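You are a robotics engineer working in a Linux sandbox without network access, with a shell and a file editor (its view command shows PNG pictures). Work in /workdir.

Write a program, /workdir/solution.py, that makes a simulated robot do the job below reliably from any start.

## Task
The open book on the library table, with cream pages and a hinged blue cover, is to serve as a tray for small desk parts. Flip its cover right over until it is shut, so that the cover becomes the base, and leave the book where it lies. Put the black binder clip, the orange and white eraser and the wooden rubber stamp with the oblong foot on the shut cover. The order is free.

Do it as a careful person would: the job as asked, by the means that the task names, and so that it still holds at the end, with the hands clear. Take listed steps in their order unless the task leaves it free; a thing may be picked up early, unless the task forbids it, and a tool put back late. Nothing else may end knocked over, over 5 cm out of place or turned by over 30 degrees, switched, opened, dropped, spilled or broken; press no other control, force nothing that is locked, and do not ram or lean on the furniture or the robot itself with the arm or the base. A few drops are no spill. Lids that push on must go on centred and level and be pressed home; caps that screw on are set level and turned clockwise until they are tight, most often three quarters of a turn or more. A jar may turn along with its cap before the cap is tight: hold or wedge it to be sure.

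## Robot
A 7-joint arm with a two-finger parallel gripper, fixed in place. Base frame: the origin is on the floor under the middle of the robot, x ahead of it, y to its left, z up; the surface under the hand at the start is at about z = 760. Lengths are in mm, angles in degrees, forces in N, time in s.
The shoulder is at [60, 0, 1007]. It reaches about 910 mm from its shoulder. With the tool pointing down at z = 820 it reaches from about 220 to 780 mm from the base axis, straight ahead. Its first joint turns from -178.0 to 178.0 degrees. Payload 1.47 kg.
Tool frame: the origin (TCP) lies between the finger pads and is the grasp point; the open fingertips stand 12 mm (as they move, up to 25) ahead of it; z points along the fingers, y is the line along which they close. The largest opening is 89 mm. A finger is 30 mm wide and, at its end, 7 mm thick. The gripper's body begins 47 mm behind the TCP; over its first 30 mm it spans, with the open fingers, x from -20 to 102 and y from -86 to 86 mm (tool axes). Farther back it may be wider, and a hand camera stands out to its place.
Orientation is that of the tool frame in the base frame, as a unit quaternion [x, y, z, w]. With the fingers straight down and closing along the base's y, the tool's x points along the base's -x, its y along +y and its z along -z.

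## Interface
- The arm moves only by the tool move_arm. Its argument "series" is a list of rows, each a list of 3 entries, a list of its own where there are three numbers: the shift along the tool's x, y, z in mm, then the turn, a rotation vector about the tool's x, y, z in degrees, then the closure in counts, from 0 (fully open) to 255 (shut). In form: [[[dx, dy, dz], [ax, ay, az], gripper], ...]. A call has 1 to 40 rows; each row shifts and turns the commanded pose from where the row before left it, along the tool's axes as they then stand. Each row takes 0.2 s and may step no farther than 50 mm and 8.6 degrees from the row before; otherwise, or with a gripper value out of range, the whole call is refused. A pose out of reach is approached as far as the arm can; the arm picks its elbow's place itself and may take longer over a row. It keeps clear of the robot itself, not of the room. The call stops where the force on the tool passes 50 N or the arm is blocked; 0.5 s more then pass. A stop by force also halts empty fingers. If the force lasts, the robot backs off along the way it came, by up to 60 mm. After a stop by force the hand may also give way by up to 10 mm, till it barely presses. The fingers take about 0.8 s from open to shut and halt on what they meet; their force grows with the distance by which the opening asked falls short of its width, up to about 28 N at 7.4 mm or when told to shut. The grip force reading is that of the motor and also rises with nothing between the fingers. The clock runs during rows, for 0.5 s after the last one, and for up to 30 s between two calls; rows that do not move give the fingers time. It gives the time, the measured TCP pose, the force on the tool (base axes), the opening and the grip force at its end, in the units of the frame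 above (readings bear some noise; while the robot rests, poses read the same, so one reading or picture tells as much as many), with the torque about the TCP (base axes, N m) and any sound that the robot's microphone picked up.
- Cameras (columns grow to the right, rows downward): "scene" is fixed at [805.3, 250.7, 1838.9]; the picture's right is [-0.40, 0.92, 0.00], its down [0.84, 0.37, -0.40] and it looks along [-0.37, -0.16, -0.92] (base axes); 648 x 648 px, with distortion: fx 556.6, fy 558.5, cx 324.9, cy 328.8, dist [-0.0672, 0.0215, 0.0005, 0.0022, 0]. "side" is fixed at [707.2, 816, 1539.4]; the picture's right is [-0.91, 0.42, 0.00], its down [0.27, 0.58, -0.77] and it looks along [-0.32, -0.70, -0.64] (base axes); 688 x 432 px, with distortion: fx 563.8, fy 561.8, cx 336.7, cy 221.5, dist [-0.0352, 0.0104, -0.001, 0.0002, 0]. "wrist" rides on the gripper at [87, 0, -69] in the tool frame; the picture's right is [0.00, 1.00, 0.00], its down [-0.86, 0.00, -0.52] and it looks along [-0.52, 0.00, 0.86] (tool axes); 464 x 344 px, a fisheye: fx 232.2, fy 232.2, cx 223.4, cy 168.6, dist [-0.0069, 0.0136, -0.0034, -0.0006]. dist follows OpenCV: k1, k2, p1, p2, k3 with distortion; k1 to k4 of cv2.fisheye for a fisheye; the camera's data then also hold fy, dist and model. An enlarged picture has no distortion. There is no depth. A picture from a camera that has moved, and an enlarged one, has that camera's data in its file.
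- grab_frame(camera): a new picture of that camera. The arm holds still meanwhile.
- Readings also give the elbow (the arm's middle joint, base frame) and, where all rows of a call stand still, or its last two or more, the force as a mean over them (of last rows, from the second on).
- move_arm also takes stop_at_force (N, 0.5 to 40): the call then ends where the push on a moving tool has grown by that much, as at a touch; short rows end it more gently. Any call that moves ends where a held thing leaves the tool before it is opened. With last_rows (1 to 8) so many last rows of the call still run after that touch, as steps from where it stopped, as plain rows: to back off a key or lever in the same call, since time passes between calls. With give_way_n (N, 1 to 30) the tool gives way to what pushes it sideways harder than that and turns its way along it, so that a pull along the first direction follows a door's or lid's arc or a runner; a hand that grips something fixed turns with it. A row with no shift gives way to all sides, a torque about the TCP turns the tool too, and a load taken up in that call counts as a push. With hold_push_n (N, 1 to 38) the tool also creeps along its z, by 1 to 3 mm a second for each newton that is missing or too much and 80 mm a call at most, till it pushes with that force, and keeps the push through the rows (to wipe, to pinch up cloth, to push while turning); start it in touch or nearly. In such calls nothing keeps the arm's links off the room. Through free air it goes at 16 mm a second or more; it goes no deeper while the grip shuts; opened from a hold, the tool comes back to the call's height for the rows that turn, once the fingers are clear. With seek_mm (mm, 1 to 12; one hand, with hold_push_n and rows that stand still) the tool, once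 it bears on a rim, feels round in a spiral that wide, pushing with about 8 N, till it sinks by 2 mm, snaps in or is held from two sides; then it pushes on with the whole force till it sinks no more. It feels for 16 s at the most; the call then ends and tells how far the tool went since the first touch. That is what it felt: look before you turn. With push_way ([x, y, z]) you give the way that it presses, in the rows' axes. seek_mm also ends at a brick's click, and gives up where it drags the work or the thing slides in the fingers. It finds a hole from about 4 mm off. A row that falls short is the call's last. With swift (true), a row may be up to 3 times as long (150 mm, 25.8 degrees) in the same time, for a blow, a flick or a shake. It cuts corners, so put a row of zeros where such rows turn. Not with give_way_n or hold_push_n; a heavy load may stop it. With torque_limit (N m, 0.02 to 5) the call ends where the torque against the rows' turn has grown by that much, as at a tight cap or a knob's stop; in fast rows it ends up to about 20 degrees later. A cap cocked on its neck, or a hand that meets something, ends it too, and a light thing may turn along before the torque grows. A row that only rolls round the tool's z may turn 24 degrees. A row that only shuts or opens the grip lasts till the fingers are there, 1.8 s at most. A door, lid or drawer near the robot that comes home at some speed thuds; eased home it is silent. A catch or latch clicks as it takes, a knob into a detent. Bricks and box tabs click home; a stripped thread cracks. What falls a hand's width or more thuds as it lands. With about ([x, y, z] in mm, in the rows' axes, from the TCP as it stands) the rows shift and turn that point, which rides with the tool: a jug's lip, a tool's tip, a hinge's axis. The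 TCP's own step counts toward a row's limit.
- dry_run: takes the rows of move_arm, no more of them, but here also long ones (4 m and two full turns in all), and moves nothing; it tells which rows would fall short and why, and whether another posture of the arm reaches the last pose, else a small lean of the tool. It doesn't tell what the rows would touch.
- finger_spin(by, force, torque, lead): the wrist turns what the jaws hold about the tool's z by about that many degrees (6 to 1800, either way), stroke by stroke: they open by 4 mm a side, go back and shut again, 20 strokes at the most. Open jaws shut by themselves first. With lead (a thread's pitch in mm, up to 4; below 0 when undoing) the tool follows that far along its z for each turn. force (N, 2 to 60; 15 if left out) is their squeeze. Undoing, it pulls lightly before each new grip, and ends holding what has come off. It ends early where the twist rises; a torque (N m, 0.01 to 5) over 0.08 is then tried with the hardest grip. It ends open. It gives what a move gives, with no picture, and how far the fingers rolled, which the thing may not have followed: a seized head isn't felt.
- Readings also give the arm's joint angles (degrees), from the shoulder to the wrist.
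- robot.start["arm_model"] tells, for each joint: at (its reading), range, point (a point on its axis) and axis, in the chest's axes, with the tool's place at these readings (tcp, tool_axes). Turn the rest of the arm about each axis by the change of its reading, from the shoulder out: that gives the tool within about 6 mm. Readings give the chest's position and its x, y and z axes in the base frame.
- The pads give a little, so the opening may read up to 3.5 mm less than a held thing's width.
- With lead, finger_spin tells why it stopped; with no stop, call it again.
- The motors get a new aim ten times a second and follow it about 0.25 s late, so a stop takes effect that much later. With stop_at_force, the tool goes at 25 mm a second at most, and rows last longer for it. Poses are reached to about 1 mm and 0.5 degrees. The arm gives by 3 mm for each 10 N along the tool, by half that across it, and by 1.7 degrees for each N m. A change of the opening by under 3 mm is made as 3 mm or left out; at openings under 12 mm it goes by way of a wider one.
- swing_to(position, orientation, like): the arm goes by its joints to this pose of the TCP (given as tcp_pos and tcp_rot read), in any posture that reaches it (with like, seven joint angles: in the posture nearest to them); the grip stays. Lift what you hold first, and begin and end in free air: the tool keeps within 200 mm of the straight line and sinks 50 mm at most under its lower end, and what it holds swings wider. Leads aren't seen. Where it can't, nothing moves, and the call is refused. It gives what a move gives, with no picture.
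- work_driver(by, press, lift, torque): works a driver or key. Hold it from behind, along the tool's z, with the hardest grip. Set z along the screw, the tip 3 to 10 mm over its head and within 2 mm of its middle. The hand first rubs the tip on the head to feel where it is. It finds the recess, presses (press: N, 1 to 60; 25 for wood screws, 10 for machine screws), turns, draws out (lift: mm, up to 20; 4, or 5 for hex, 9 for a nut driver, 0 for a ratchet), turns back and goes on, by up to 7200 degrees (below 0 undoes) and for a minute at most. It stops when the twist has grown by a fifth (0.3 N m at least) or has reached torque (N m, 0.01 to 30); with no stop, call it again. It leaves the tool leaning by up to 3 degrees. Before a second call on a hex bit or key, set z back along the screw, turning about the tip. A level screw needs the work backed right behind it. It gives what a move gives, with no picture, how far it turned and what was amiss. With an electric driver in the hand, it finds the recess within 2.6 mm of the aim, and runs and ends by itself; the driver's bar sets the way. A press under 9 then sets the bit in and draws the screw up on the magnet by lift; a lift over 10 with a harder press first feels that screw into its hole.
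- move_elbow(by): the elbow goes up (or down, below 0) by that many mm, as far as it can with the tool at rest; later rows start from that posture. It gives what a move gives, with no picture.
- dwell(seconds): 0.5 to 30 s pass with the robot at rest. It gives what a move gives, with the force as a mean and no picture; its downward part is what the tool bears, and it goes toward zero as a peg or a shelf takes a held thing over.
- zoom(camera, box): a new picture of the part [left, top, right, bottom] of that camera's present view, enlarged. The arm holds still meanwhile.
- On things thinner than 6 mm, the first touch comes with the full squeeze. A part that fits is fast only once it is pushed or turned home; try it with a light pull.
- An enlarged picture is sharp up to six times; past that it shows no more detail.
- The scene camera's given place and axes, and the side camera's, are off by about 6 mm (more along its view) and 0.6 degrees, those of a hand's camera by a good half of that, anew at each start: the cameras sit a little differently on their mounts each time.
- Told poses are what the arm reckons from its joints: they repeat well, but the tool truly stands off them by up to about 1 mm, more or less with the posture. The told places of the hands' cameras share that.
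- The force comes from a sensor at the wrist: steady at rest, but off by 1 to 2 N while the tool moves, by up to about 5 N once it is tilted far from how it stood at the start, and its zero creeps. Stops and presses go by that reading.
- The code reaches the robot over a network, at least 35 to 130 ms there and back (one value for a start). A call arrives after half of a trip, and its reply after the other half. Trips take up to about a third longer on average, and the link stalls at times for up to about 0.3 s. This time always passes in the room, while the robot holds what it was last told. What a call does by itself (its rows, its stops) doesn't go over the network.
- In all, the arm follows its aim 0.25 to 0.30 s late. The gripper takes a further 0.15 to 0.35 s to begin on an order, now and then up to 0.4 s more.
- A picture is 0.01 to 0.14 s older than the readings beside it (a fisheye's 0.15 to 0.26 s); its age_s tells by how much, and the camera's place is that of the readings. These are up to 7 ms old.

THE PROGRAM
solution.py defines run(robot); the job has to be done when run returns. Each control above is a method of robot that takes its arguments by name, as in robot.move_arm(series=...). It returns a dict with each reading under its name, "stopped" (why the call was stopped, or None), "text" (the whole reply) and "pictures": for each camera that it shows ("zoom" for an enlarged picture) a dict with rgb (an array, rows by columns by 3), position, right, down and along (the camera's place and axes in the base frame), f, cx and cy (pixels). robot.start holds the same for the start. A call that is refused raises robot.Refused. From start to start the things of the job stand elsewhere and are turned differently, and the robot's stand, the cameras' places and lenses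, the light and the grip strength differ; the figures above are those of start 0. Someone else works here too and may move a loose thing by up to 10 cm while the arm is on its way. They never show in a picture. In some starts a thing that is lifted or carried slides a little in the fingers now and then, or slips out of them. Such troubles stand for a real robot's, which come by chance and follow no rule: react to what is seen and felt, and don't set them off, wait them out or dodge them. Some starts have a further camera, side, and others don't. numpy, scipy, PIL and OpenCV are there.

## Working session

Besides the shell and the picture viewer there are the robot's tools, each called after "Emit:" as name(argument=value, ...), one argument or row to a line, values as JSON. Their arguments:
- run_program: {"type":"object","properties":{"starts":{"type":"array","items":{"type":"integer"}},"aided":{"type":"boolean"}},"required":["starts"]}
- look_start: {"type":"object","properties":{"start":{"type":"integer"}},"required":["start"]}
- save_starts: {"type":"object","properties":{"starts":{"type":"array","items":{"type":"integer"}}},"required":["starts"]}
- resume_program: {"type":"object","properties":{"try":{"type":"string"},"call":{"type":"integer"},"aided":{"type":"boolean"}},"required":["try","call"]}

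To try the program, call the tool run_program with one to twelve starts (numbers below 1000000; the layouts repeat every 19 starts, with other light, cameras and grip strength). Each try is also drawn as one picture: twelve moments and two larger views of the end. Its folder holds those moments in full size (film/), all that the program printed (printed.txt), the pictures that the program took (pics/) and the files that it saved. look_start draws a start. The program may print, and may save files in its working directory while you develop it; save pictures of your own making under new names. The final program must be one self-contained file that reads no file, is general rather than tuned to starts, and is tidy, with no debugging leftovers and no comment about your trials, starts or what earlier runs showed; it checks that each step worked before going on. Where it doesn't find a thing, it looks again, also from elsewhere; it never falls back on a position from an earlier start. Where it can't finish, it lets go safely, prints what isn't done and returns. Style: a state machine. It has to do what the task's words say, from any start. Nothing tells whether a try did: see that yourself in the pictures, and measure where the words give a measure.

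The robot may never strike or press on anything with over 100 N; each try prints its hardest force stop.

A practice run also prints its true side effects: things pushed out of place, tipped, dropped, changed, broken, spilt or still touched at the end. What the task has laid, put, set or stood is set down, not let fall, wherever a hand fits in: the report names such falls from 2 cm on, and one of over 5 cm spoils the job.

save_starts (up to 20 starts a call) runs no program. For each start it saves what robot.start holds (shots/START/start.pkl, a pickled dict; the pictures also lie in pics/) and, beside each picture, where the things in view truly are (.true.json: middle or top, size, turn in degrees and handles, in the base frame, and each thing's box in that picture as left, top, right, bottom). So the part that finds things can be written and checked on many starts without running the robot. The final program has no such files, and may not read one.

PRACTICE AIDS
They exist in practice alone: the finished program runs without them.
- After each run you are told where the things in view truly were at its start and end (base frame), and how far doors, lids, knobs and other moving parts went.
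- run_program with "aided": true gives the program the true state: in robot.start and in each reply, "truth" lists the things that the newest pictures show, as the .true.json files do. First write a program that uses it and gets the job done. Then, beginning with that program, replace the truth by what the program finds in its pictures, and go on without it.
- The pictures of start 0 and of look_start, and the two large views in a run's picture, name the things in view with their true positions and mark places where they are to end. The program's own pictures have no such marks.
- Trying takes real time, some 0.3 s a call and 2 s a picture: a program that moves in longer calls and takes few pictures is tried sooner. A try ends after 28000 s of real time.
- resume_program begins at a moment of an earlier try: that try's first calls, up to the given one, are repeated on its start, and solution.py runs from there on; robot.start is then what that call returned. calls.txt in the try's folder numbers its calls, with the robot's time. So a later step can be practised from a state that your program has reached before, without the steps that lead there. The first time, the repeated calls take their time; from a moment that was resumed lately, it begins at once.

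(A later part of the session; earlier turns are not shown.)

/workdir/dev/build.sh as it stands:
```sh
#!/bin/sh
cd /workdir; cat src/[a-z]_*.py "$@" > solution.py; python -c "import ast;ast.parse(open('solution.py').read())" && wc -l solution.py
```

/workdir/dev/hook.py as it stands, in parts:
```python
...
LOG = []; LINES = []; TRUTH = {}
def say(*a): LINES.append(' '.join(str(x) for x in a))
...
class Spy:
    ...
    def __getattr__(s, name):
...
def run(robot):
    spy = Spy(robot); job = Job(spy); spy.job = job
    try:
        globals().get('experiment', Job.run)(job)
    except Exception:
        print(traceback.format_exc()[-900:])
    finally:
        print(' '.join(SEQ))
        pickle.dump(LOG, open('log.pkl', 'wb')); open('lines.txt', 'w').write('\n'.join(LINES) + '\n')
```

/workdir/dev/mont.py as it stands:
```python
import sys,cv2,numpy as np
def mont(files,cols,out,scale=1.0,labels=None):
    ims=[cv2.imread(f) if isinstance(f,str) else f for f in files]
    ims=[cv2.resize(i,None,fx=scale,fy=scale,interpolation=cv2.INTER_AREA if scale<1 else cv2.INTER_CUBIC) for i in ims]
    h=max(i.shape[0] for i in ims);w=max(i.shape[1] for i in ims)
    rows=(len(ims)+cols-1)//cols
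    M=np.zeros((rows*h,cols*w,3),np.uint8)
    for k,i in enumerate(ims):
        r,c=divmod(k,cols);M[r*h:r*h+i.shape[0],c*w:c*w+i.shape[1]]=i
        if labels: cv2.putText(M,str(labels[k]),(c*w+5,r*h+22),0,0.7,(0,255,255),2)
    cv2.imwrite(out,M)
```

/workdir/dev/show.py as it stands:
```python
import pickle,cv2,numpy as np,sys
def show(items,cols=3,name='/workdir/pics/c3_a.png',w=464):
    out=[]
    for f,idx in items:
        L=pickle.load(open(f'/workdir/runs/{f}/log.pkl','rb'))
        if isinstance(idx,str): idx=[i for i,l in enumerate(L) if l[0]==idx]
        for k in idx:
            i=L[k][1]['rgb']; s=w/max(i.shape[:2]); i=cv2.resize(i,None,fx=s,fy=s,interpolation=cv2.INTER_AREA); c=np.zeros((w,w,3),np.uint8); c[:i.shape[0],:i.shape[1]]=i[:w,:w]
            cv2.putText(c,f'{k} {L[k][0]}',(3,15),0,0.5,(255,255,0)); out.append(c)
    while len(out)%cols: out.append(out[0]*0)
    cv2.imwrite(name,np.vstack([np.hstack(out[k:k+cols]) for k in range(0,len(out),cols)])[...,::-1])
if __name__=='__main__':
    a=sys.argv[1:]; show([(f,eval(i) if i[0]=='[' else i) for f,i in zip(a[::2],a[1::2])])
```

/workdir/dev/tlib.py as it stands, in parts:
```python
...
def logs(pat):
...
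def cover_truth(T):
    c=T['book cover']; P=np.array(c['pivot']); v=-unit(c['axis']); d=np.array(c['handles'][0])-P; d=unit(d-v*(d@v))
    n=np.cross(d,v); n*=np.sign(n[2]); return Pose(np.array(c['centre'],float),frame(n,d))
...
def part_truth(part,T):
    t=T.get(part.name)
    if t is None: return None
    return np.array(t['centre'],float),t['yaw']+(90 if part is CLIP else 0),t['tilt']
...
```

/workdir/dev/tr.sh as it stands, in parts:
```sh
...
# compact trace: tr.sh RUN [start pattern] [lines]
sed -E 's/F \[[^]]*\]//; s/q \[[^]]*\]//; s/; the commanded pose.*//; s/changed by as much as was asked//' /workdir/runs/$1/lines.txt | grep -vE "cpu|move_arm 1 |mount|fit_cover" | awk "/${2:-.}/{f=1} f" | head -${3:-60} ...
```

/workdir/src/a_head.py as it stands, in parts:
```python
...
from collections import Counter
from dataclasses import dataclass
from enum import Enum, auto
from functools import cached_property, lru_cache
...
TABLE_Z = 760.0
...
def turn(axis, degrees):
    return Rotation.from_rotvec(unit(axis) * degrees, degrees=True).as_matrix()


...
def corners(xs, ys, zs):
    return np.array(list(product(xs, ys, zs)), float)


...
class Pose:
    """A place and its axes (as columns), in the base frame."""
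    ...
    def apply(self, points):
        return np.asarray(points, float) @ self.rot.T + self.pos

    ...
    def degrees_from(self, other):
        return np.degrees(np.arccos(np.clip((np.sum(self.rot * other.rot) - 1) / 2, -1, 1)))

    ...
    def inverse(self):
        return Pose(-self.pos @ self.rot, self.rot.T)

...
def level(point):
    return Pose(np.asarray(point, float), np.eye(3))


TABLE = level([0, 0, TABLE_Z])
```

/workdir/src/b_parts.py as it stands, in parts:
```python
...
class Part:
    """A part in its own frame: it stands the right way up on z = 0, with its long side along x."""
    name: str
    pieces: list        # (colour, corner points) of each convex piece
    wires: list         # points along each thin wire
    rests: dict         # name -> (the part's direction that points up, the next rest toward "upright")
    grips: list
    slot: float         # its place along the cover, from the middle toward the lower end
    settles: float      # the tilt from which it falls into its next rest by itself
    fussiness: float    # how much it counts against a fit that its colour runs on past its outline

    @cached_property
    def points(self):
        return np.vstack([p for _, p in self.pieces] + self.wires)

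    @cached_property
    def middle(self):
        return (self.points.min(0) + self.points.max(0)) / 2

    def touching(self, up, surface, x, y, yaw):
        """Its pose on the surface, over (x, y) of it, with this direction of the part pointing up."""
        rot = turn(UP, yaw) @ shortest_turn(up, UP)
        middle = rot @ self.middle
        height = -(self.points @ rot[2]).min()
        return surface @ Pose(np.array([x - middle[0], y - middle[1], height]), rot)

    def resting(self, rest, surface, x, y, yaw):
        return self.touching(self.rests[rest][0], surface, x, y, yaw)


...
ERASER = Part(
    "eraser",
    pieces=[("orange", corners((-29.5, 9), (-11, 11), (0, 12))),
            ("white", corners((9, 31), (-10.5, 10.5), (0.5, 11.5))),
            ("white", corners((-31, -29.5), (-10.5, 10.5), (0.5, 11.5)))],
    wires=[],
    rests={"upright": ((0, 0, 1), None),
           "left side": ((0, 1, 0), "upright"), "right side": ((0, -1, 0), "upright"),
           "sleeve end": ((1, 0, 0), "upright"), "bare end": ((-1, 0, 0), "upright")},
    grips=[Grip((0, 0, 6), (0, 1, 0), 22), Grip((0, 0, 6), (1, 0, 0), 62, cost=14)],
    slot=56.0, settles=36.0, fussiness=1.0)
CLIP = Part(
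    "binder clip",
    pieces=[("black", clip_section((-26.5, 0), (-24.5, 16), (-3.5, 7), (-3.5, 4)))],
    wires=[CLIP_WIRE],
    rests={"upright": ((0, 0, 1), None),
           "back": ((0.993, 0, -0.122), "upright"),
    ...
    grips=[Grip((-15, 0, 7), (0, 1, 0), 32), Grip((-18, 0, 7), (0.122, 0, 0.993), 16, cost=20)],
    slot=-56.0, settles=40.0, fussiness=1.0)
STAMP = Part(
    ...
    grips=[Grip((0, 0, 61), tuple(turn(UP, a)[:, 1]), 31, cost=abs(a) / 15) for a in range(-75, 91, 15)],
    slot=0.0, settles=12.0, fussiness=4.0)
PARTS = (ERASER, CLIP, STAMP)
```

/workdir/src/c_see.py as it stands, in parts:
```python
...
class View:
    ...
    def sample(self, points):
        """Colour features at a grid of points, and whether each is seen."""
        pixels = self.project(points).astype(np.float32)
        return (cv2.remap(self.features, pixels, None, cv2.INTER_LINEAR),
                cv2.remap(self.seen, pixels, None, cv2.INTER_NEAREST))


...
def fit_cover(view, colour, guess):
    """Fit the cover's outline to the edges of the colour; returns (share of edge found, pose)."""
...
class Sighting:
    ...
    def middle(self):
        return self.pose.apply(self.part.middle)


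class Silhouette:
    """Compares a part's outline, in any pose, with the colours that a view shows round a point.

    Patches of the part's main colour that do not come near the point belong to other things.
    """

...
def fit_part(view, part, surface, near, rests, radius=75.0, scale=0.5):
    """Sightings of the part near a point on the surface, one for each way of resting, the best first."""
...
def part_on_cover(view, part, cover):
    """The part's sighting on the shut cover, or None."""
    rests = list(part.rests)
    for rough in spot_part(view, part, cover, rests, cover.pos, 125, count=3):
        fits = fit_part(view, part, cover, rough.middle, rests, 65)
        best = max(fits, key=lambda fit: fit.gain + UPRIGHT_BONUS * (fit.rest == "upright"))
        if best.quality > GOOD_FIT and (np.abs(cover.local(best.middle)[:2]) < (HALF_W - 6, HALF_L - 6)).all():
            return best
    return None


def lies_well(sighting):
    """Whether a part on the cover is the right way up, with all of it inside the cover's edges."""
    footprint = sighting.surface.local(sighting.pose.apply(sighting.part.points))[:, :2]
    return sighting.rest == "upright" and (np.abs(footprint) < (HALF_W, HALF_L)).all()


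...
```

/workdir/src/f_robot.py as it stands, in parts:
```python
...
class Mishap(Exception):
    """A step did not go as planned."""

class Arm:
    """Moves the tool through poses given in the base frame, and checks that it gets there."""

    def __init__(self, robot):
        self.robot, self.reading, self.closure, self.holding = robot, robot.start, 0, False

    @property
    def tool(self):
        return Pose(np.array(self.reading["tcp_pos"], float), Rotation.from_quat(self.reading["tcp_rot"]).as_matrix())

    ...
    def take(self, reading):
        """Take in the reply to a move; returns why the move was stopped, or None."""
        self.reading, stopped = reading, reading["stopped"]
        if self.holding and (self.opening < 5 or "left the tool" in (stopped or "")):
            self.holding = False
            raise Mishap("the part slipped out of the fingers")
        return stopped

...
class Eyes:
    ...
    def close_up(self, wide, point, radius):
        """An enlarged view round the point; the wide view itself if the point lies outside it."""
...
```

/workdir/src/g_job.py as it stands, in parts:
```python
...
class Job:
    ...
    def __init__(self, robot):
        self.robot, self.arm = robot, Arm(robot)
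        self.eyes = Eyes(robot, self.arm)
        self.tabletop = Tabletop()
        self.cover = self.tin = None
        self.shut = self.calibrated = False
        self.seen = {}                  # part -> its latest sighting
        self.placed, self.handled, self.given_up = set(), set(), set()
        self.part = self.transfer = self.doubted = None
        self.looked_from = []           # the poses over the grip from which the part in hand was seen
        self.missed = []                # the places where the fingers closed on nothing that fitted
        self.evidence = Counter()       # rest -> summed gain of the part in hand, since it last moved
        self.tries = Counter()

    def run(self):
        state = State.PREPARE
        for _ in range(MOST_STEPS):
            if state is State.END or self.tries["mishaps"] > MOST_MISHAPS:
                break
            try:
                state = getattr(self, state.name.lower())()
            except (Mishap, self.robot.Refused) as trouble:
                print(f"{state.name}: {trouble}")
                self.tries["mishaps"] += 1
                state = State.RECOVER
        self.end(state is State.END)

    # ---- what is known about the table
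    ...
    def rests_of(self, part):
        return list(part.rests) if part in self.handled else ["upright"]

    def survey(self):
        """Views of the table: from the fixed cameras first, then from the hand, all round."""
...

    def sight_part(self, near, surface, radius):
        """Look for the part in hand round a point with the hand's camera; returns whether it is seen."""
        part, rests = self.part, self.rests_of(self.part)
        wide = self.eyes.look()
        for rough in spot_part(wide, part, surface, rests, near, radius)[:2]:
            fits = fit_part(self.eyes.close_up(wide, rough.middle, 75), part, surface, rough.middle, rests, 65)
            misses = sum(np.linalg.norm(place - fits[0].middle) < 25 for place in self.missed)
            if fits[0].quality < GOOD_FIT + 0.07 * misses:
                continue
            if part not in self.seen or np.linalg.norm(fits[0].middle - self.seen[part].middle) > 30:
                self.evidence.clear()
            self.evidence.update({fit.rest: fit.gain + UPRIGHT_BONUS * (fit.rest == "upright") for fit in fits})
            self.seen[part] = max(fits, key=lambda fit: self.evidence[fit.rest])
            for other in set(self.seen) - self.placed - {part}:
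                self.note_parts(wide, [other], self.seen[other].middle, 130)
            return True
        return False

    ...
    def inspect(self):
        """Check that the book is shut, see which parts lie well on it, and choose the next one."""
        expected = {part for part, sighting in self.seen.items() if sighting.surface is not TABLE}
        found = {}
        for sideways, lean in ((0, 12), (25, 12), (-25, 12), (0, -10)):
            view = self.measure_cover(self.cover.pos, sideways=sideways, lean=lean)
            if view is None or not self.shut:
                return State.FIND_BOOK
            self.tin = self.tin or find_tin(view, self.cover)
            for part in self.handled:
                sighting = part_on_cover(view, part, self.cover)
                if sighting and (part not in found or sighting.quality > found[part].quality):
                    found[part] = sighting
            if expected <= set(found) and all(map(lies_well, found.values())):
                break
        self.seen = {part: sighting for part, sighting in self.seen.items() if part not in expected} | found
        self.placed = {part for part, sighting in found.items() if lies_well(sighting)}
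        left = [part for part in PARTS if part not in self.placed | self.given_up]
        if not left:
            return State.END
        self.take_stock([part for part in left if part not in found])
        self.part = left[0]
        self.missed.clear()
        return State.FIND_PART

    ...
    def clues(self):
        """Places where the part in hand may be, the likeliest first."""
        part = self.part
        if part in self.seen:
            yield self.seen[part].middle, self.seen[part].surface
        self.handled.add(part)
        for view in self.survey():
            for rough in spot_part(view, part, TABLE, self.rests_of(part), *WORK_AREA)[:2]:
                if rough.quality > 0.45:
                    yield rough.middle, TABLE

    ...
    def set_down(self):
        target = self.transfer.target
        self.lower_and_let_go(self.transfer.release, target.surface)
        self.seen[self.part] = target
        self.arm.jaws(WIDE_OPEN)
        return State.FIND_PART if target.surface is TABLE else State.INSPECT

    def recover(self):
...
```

```bash
cd /workdir; for f in runs/*/lines.txt; do if grep -q "left the tool" $f; then echo "== $f"; grep -B3 -A40 "left the tool" $f | grep -E ">> carry|left the tool|fit (eraser|binder|rubber).*q0\.[789]" | sed -E 's/F \[[^]]*\]//; s/q \[[^]]*\]//; s/; the commanded pose.*//; s/\[\(.*\)\] //' | head -6 | cut -c1-170; fi; done
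```

```text
== runs/006_start1/lines.txt
carry 71.4 [679.6, 109.1, 928.3]  0.0 20.2 q7 35.9 [653.0, 90.0, 785.0] 52.0 97 stopped in row 9: the held thing left the tool
== runs/006_start4/lines.txt
carry 47.0 [527.1, 146.5, 990.4]  0.0 22.3 q7 -40.6 [536.0, 132.0, 767.0] -111.0 3 stopped in row 16: the held thing left the tool
== runs/011_start12/lines.txt
>> carry binder clip call 65 pic 29
   call 66 move_arm 29 111.4 [674.5, 153.4, 846.5]  w 0.0  stopped in row 15: the held thing left the tool
   fit eraser upright q0.88 [561.3, 354.7, 876.1] ('err', [1.3, 1.7, -2.9], 'tilt', 12)
   fit binder clip upright q0.89 [652.5, 115.2, 768.0] ('err', [1.5, 1.2, 0.0], 'tilt', 0)
   fit binder clip upright q0.93 [653.3, 115.1, 768.0] ('err', [2.3, 1.1, 0.0], 'tilt', 0)
   fit binder clip upright q0.73 [654.3, 115.1, 768.0] ('err', [3.3, 1.1, 0.0], 'tilt', 0)
== runs/014_start8/lines.txt
>> carry rubber stamp call 83 pic 34
   call 84 move_arm 22 152.6 [608.1, 242.6, 874.5]  w 0.0  stopped in row 13: the held thing left the tool
   fit binder clip upright q0.84 [382.7, 313.4, 902.7] ('err', [0.7, -0.6, 1.7], 'tilt', 12)
   fit eraser upright q0.90 [453.4, 388.1, 878.7] ('err', [1.4, 0.1, -0.3], 'tilt', 12)
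   fit rubber stamp upright q0.96 [648.3, 175.5, 799.0] ('err', [0.3, -0.5, 0.0], 'tilt', 0)
   fit rubber stamp upright q0.88 [647.3, 174.9, 799.0] ('err', [-0.7, -1.1, 0.0], 'tilt', 0)
== runs/015_start15/lines.txt
>> carry binder clip call 68 pic 31
   call 69 move_arm 17 121.9 [553.4, 138.7, 828.8]  w 0.0  stopped in row 4: the held thing left the tool
   fit eraser upright q0.90 [454.1, 386.4, 878.4] ('err', [0.1, 0.4, -0.6], 'tilt', 12)
   fit binder clip upright q0.82 [522.5, 59.4, 768.0] ('err', [0.5, 0.4, 0.0], 'tilt', 0)
   fit binder clip upright q0.95 [522.7, 58.4, 768.0] ('err', [0.7, -0.6, 0.0], 'tilt', 0)
>> carry binder clip call 92 pic 43
== runs/017_start20/lines.txt
>> carry binder clip call 121 pic 46
   call 122 move_arm 35 239.6 [736.4, -18.2, 826.9]  w 0.0  stopped in row 9: the held thing left the tool
   fit eraser upright q0.89 [491.4, 423.3, 877.1] ('err', [1.4, -0.7, -0.9], 'tilt', 12)
   fit binder clip upright q0.86 [721.9, -34.6, 768.0] ('err', [-0.1, -1.6, 6.0], 'tilt', 166)
   fit binder clip upright q0.93 [721.7, -34.4, 768.0] ('err', [-0.3, -1.4, 6.0], 'tilt', 166)
>> carry binder clip call 141 pic 54
```

```bash
cd /workdir; python dev/show.py 017_start19 "[15,17,20,22]" 017_start20 "[15,17]"
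```

```text
Traceback (most recent call last):
  File "/workdir/dev/show.py", line 13, in <module>
    a=sys.argv[1:]; show([(f,eval(i) if i[0]=='[' else i) for f,i in zip(a[::2],a[1::2])])
                    ~~~~^^^^^^^^^^^^^^^^^^^^^^^^^^^^^^^^^^^^^^^^^^^^^^^^^^^^^^^^^^^^^^^^^^
  File "/workdir/dev/show.py", line 5, in show
    L=pickle.load(open(f'/workdir/runs/{f}/log.pkl','rb'))
                  ~~~~^^^^^^^^^^^^^^^^^^^^^^^^^^^^^^^^^^^
FileNotFoundError: [Errno 2] No such file or directory: '/workdir/runs/017_start20/log.pkl'
```

View /workdir/pics/c3_a.png

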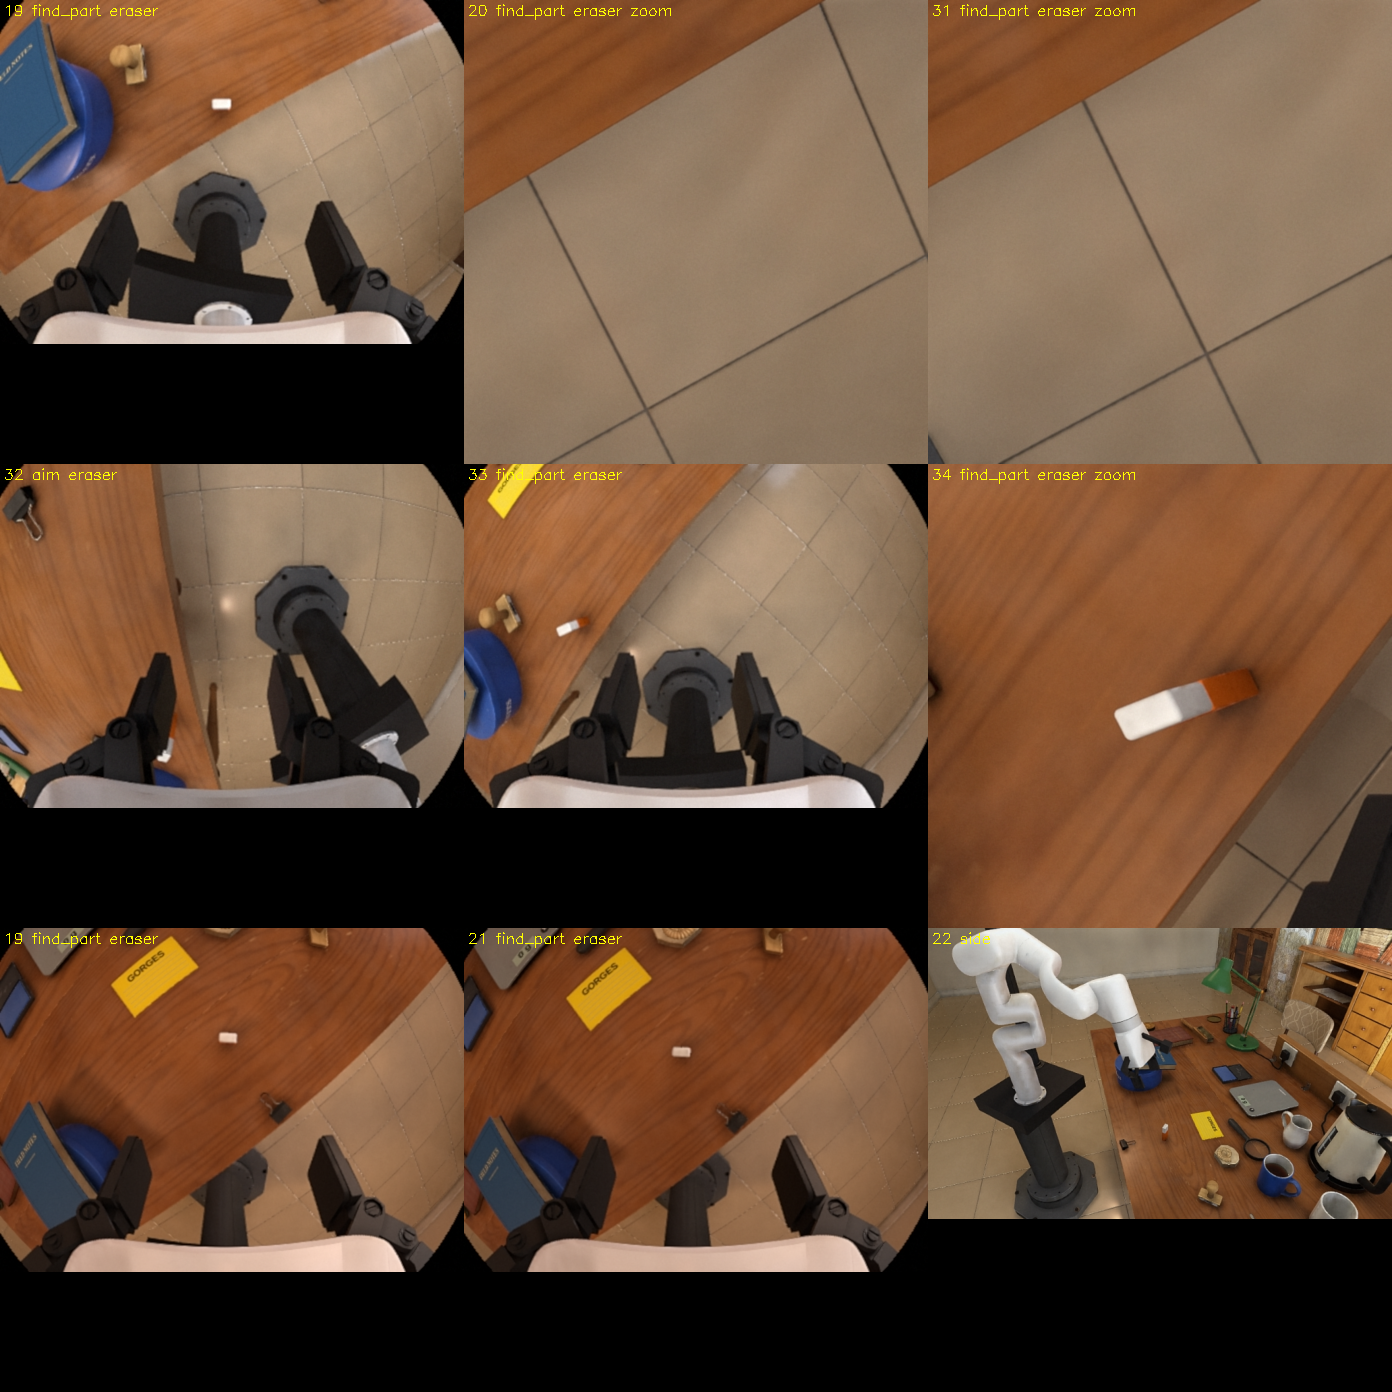

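```bash
cd /workdir; python dev/show.py 017_start19 "[15,17,20,22,25,29]"
```

```text
(no output)
```

View /workdir/pics/c3_a.png

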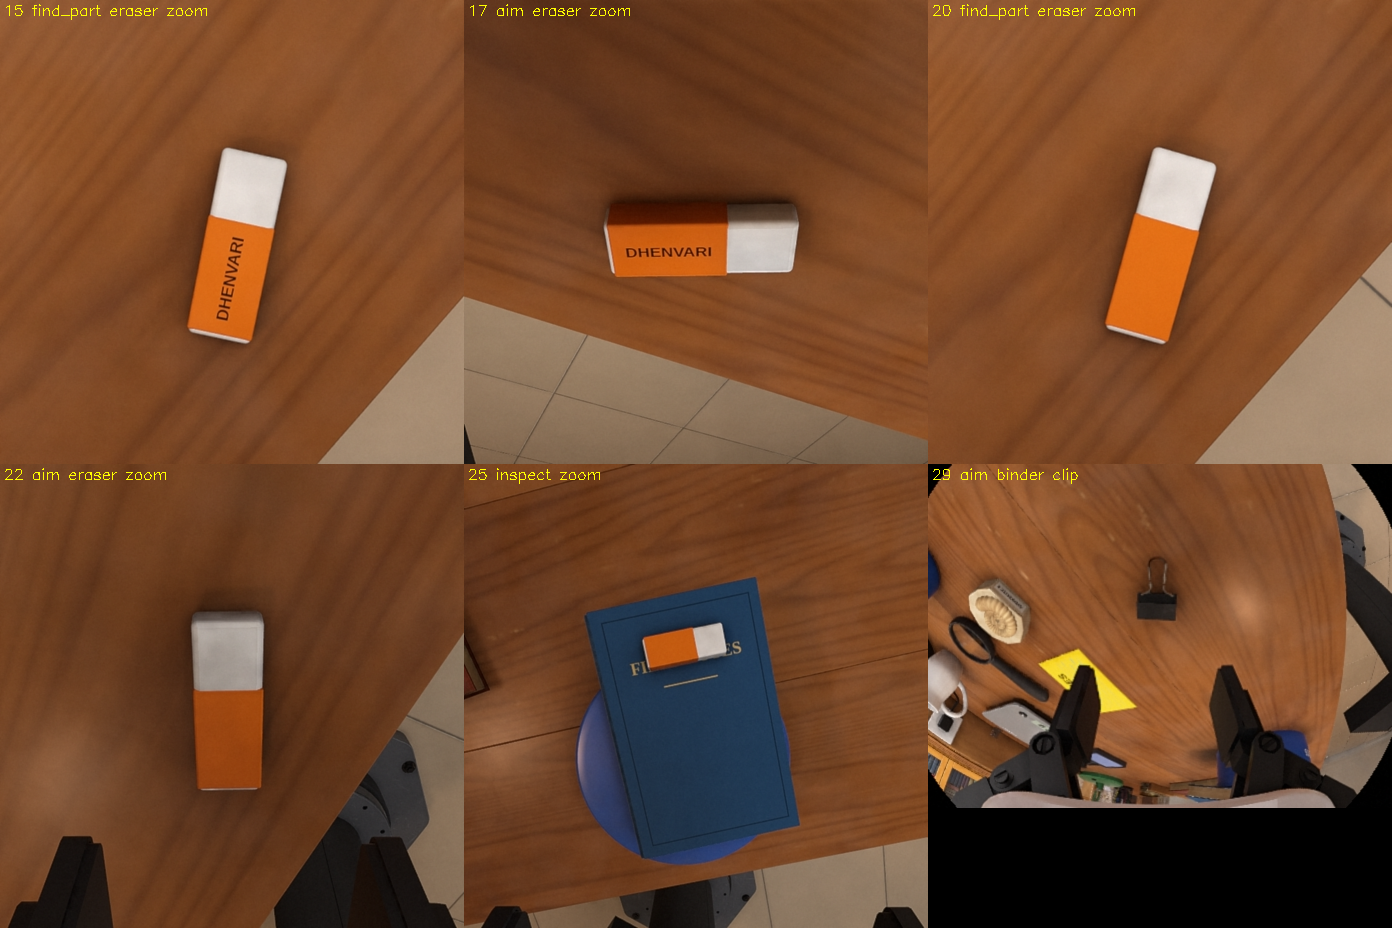

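```bash
cd /workdir; cp -r src /workdir/dev/src_ctx3; python - <<'E'
import re
def sub(f, a, b, n=1):
    s = open(f).read(); assert s.count(a) >= 1, (f, a); 
    if n == 1: assert s.count(a) == 1, (f, a, s.count(a))
    open(f, 'w').write(s.replace(a, b))
sub('src/a_head.py', 'from dataclasses import dataclass\n', 'from dataclasses import dataclass, replace\n')
sub('src/a_head.py', '''TABLE = level([0, 0, TABLE_Z])
''', '''def half_turn(point, axis):
    return level(point) @ Pose(np.zeros(3), turn(axis, 180)) @ level(point).inverse()


TABLE = level([0, 0, TABLE_Z])
''')
sub('src/b_parts.py', '''runs on past its outline

''', '''runs on past its outline
    symmetry: Pose      # the half turn that leaves its shape the same, if there is one

    @cached_property
    def distinct_rests(self):
        """Its rests, but for those that only mirror another."""
        return [rest for rest in self.rests if rest not in ("face down", "right side")]

''')
sub('src/b_parts.py', '''    rests={"upright": ((0, 0, 1), None),
           "left side": ((0, 1, 0), "upright")''', '''    rests={"upright": ((0, 0, 1), None), "face down": ((0, 0, -1), "left side"),
           "left side": ((0, 1, 0), "upright")''')
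sub('src/b_parts.py', 'slot=56.0, settles=36.0, fussiness=1.0)', 'slot=56.0, settles=36.0, fussiness=1.0, symmetry=half_turn((0, 0, 6), (1, 0, 0)))')
sub('src/b_parts.py', '''    rests={"upright": ((0, 0, 1), None),
           "back": ((0.993, 0, -0.122), "upright"),
           "left end": ((0, 1, 0), "back"), "right end": ((0, -1, 0), "back")},''', '''    rests={"upright": ((0, 0, 1), None), "face down": ((-0.242, 0, -0.97), "back"),
           "back": ((0.993, 0, -0.122), "upright"),
           "left side": ((0, 1, 0), "back"), "right side": ((0, -1, 0), "back")},''')
sub('src/b_parts.py', 'slot=-56.0, settles=40.0, fussiness=1.0)', 'slot=-56.0, settles=40.0, fussiness=1.0, symmetry=half_turn((-25.5, 0, 8), (0.993, 0, -0.122)))')
sub('src/b_parts.py', 'fussiness=4.0)', 'fussiness=4.0, symmetry=None)')
sub('src/c_see.py', '''        return self.pose.apply(self.part.middle)

''', '''        return self.pose.apply(self.part.middle)

    def twin(self):
        """The other way that a symmetric part may lie with the same outline."""
        pose, rests = self.pose @ self.part.symmetry, self.part.rests
        return replace(self, pose=pose, rest=max(rests, key=lambda rest: self.surface.z @ pose.rot @ rests[rest][0]))

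''')
sub('src/c_see.py', '    rests = list(part.rests)\n', '    rests = part.distinct_rests\n')
sub('src/c_see.py', '''def lies_well(''', '''def shows_lettering(view, eraser):
    """Whether the lettering on the eraser's sleeve shows where this pose has its top."""
    features, _ = view.sample(eraser.apply(corners(np.linspace(-21, 1, 60), np.linspace(-4, 4, 17), [12]))[None])
    return features[..., 2].std() > 0.05


def lies_well(''')
sub('src/f_robot.py', '''class Arm:''', '''class Slip(Mishap):
    """The held part left the fingers."""


class Arm:''')
sub('src/f_robot.py', 'raise Mishap("the part slipped', 'raise Slip("the part slipped')
sub('src/g_job.py', '''        self.placed, self.handled''', '''        self.fallen = {}                # part that has fallen -> its pose when it last left the fingers
        self.placed, self.handled''')
sub('src/g_job.py', '''                self.tries["mishaps"] += 1
''', '''                self.tries["mishaps"] += 1
                if isinstance(trouble, Slip):
                    self.fallen[self.part] = self.arm.tool @ self.transfer.held
''')
sub('src/g_job.py', 'return list(part.rests) if part', 'return part.distinct_rests if part')
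sub('src/g_job.py', '''    def sight_part(self''', '''    def way_up(self, sighting, view):
        """Tell a fallen part from its twin: by the lettering, else by how it lay as it left the fingers."""
        part = sighting.part
        if part not in self.fallen or part.symmetry is None:
            return sighting
        if part is ERASER and sighting.rest == "upright":
            return sighting if shows_lettering(view, sighting.pose) else sighting.twin()
        return min(sighting, sighting.twin(), key=lambda option: option.pose.degrees_from(self.fallen[part]))

    def sight_part(self''')
sub('src/g_job.py', '''            fits = fit_part(self.eyes.close_up(wide, rough.middle, 75), part, surface, rough.middle, rests, 65)
''', '''            view = self.eyes.close_up(wide, rough.middle, 75)
            fits = fit_part(view, part, surface, rough.middle, rests, 65)
''')
sub('src/g_job.py', 'self.seen[part] = max(fits, key=lambda fit: self.evidence[fit.rest])', 'self.seen[part] = self.way_up(max(fits, key=lambda fit: self.evidence[fit.rest]), view)')
sub('src/g_job.py', '                    found[part] = sighting\n', '                    found[part] = self.way_up(sighting, view)\n')
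sub('src/g_job.py', '''        self.handled.add(part)
        for view in self.survey():''', '''        if part in self.fallen:
            yield self.fallen[part].pos * (1, 1, 0) + TABLE.pos, TABLE
        self.handled.add(part)
        for view in self.survey():''')
sub('src/g_job.py', '''        self.seen[self.part] = target
''', '''        self.seen[self.part] = target
        if self.part in self.fallen:
            self.fallen[self.part] = target.pose
''')
E
cat dev/tlib.py; cat dev/t16.py; ls -la runs/*/log.pkl | awk '{print $5,$9}'; df -h /workdir | tail -1
```

```text
import pickle,glob,json,sys,time
sys.path.insert(0,'/workdir/dev')
exec(''.join(open(f).read() for f in sorted(glob.glob('/workdir/src/[a-z]_*.py'))))
from mont import mont
def TR(tr): return {x['name']:x for x in tr}
def logs(pat):
    for d in sorted(glob.glob(pat)):
        ref=None
        for tag,pic,tr,o,p,R,*m in pickle.load(open(d,'rb')):
            if 'zoom' not in tag:
                r=table_colour(pic['rgb'])
                if r is not None: ref=r
                else: print('noref',d,tag)
            yield d.split('/')[-2],tag,(lambda pic=pic,ref=ref,o=o,p=p,R=R,tag=tag,m=m: View(pic,ref,[] if tag=='scene' else [Pose(p,R).apply(x) for x in hand_pieces(o)],*([] if tag in("scene","side") else m))),TR(tr)
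def cover_truth(T):
    c=T['book cover']; P=np.array(c['pivot']); v=-unit(c['axis']); d=np.array(c['handles'][0])-P; d=unit(d-v*(d@v))
    n=np.cross(d,v); n*=np.sign(n[2]); return Pose(np.array(c['centre'],float),frame(n,d))
def overlay(view,s,size=220,rad=60):
    sil=Silhouette(view,s.part,s.middle,rad,2*rad/size)
    pix=view.project(sil.sheet.points).astype(np.float32)
    im=cv2.remap(view.picture['rgb'][...,::-1].copy(),pix,None,1)
    d=sil.draw(s.pose); im[cv2.morphologyEx(d,cv2.MORPH_GRADIENT,np.ones((2,2)))>0]=(0,255,0)
    m=(np.max(sil.maps,0)*255).astype(np.uint8); m=np.dstack([m,m,m]); m[sil.sheet.seen==0]=(90,0,0)
    return np.hstack([im,m])[:, :][::-1]
def part_truth(part,T):
    t=T.get(part.name)
    if t is None: return None
    return np.array(t['centre'],float),t['yaw']+(90 if part is CLIP else 0),t['tilt']
def starts():
    for k in range(19):
        s=pickle.load(open(f'/workdir/shots/{k}/start.pkl','rb')); T={}
        for c in('wrist','side','scene'):
            T.update(TR(json.load(open(f'/workdir/shots/{k}/pics/000_{c}.true.json'))['things']))
        yield k,s,T
def yaw_of(s): return np.degrees(np.arctan2(s.pose.rot[1,0],s.pose.rot[0,0]))
def wrap(a,m=360): return (a+m/2)%m-m/2
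def true_pose(part,T,surface=TABLE):
    c,yaw,tilt=part_truth(part,T)
    if tilt>3 or c[2]>810: return None
    return part.resting('upright',TABLE,c[0],c[1],yaw)
from tlib import *
# rough cover match + on-cover on all inspect pictures
n=0
for d,tag,mk,T in logs(sys.argv[1]):
    if tag not in('inspect','inspect zoom') or 'book cover' not in T: continue
    v=mk(); t=cover_truth(T)
    if tag=='inspect':
        r=find_cover(v,t.pos,200); e=r and t.local(r[0].pos)
        if not r or not r[1] or np.abs(e[:2]).max()>15 or abs(e[2])>35: print(d,'ROUGH',r and (r[1],e.round()))
        continue
    q,c=fit_cover(v,'cover',t); out=[]; n+=1; bad=q<0.8
    for part in PARTS:
        tr=part_truth(part,T); on=tr is not None and tr[0][2]>860
        s=part_on_cover(v,part,c)
        bad|= bool(s)!=on or bool(s and (s.quality<0.75 or s.rest!='upright' or np.linalg.norm((s.middle-tr[0])[:2])>4))
        out.append(f"{part.name[:4]} {'ON' if on else '--'} "+(f'{s.rest[:4]} {s.quality:.2f} {np.linalg.norm((s.middle-tr[0])[:2]) if tr else -1:.0f}' if s else ''))
    if bad: print(d,round(q,2),' | '.join(out))
print(n)
28635698 runs/005_start5/log.pkl
37928825 runs/006_start1/log.pkl
28633796 runs/006_start2/log.pkl
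28632298 runs/006_start3/log.pkl
37938876 runs/006_start4/log.pkl
28626939 runs/006_start6/log.pkl
37934543 runs/006_start7/log.pkl
37927309 runs/006_start8/log.pkl
28630483 runs/006_start9/log.pkl
15808800 runs/008_start13/log.pkl
3388962 runs/009_start0/log.pkl
16525230 runs/010_start21/log.pkl
16534014 runs/010_start22/log.pkl
16534066 runs/010_start23/log.pkl
16530254 runs/010_start25/log.pkl
16525858 runs/010_start29/log.pkl
16525102 runs/010_start32/log.pkl
25371959 runs/011_start0/log.pkl
31148794 runs/011_start12/log.pkl
5 runs/012_start12/log.pkl
5 runs/012_start16/log.pkl
5 runs/012_start3/log.pkl
25368621 runs/013_start1/log.pkl
25374633 runs/013_start2/log.pkl
14807179 runs/013_start3/log.pkl
31029398 runs/013_start4/log.pkl
25371287 runs/013_start6/log.pkl
27526654 runs/013_start7/log.pkl
22780031 runs/014_start3/log.pkl
21652409 runs/014_start5/log.pkl
27908763 runs/014_start8/log.pkl
25522052 runs/014_start9/log.pkl
26945865 runs/015_start10/log.pkl
24037419 runs/015_start11/log.pkl
24035560 runs/015_start13/log.pkl
24040396 runs/015_start14/log.pkl
24039158 runs/015_start16/log.pkl
26779768 runs/015_start17/log.pkl
26778723 runs/015_start18/log.pkl
24042068 runs/015_start5/log.pkl
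18651621 runs/016_start19/log.pkl
33415616 runs/016_start24/log.pkl
25168867 runs/016_start26/log.pkl
32258216 runs/017_start19/log.pkl
36140561 runs/017_start24/log.pkl
/dev/vda        252G  2.5G   79G   4% /
```

```bash
cd /workdir; cat > dev/t18.py <<'E'
from tlib import *
res={}
for pat in ('runs/015_*/log.pkl','runs/017_*/log.pkl'):
  for d,tag,mk,T in logs(pat):
    if 'eraser' not in T or 'zoom' not in tag: continue
    c,yaw,tilt=part_truth(ERASER,T)
    if tag=='inspect zoom' and c[2]>860 and 'book cover' in T:
        v=mk(); q,cv=fit_cover(v,'cover',cover_truth(T)); f=fit_part(v,ERASER,cv,c,['upright'],65)[0]
    elif 'eraser' in tag:
        v=mk(); f=fit_part(v,ERASER,TABLE,c,['upright'],65)[0]
    else: continue
    if f.quality<0.6: continue
    ft,_=v.sample(f.pose.apply(corners(np.linspace(-21,1,60),np.linspace(-4,4,17),[12]))[None])
    res.setdefault((d,tag[:4],tilt>45),[]).append(round(float(ft[...,2].std()),3))
out={}
for (d,t,f),v in res.items(): out.setdefault((t,f),[]).extend(v)
for k,v in out.items(): print(k,sorted(v))
E
cd dev; sed -i "s#'runs/#'/workdir/runs/#g" t18.py; python t18.py
```

```text
('find', False) [0.167, 0.181, 0.199, 0.203, 0.203, 0.206, 0.231, 0.232, 0.234, 0.236, 0.265, 0.291]
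('aim ', False) [0.127, 0.157, 0.175, 0.182, 0.183, 0.19, 0.201, 0.212, 0.225, 0.273, 0.279, 0.284]
('insp', False) [0.104, 0.104, 0.106, 0.107, 0.108, 0.108, 0.109, 0.11, 0.111, 0.117, 0.118, 0.121, 0.121, 0.121, 0.122, 0.131, 0.132, 0.132, 0.141, 0.144, 0.145, 0.153, 0.153, 0.154, 0.161, 0.163, 0.168]
('insp', True) [0.007, 0.007, 0.009]
('aim ', True) [0.032]
```

```bash
cd /workdir; sed -i 's/std() > 0.05/std() > 0.06/' src/c_see.py; cat > dev/x2.py <<'E'


# experiment: let each part go at a random moment of its first carry, to exercise the recovery
def experiment(job):
    rng = np.random.default_rng(int(abs(job.arm.tool.pos.sum() * 10)) + SEED)
    done = set(); spy = job.robot; real_move = spy.__getattr__('move_arm')
    def move_arm(series, **k):
        if spy.tag.startswith('carry') and job.part not in done and len(series) > 4:
            done.add(job.part)
            j = int(rng.integers(int(FROM * len(series)), len(series)))
            rows = [[a, b, c if i < j - 1 else 120] for i, (a, b, c) in enumerate(series[:j + 3])]
            rep = dict(real_move(series=rows, **k)); rep['stopped'] = 'the held thing left the tool'
            job.arm.reading = rep
            p = job.arm.tool @ job.transfer.held
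            spy.__getattr__('dwell')(seconds=1.5); spy.__getattr__('grab_frame')(camera='scene'); t = TRUTH.get(job.part.name)
            msg = f"drop {job.part.name[:6]} row {j}/{len(series)} at {np.round(p.pos).tolist()} yaw {round(np.degrees(np.arctan2(p.rot[1,0],p.rot[0,0])))} -> {t['centre']} yaw {t['yaw'] + (90 if job.part is CLIP else 0)} tilt {t['tilt']}"
            print(msg); say('   ' + msg)
            return rep
        return real_move(series=series, **k)
    spy.move_arm = move_arm
    job.run()
SEED = 0
FROM = 0.0
E
python - <<'E'
s=open('/workdir/dev/hook.py').read()
s=s.replace("pickle.dump(LOG, open('log.pkl', 'wb'))","pickle.dump([(a, dict(b, rgb=cv2.imencode('.jpg', b['rgb'][..., ::-1], [cv2.IMWRITE_JPEG_QUALITY, 97])[1]), *c) for a, b, *c in LOG], open('log.pkl', 'wb'))")
open('/workdir/dev/hook.py','w').write(s)
s=open('/workdir/dev/tlib.py').read()
s=s.replace("def logs(pat):","def load(f):\n    L=pickle.load(open(f,'rb'))\n    for l in L:\n        if l[1]['rgb'].ndim<3: l[1]['rgb']=cv2.imdecode(l[1]['rgb'],1)[...,::-1].copy()\n    return L\ndef logs(pat):").replace("in pickle.load(open(d,'rb')):","in load(d):")
open('/workdir/dev/tlib.py','w').write(s)
s=open('/workdir/dev/show.py').read()
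s=s.replace("i=L[k][1]['rgb'];","i=L[k][1]['rgb']; i=i if i.ndim==3 else cv2.imdecode(i,1)[...,::-1];")
open('/workdir/dev/show.py','w').write(s)
E
dev/build.sh dev/hook.py dev/x2.py
```

```text
1638 solution.py
```

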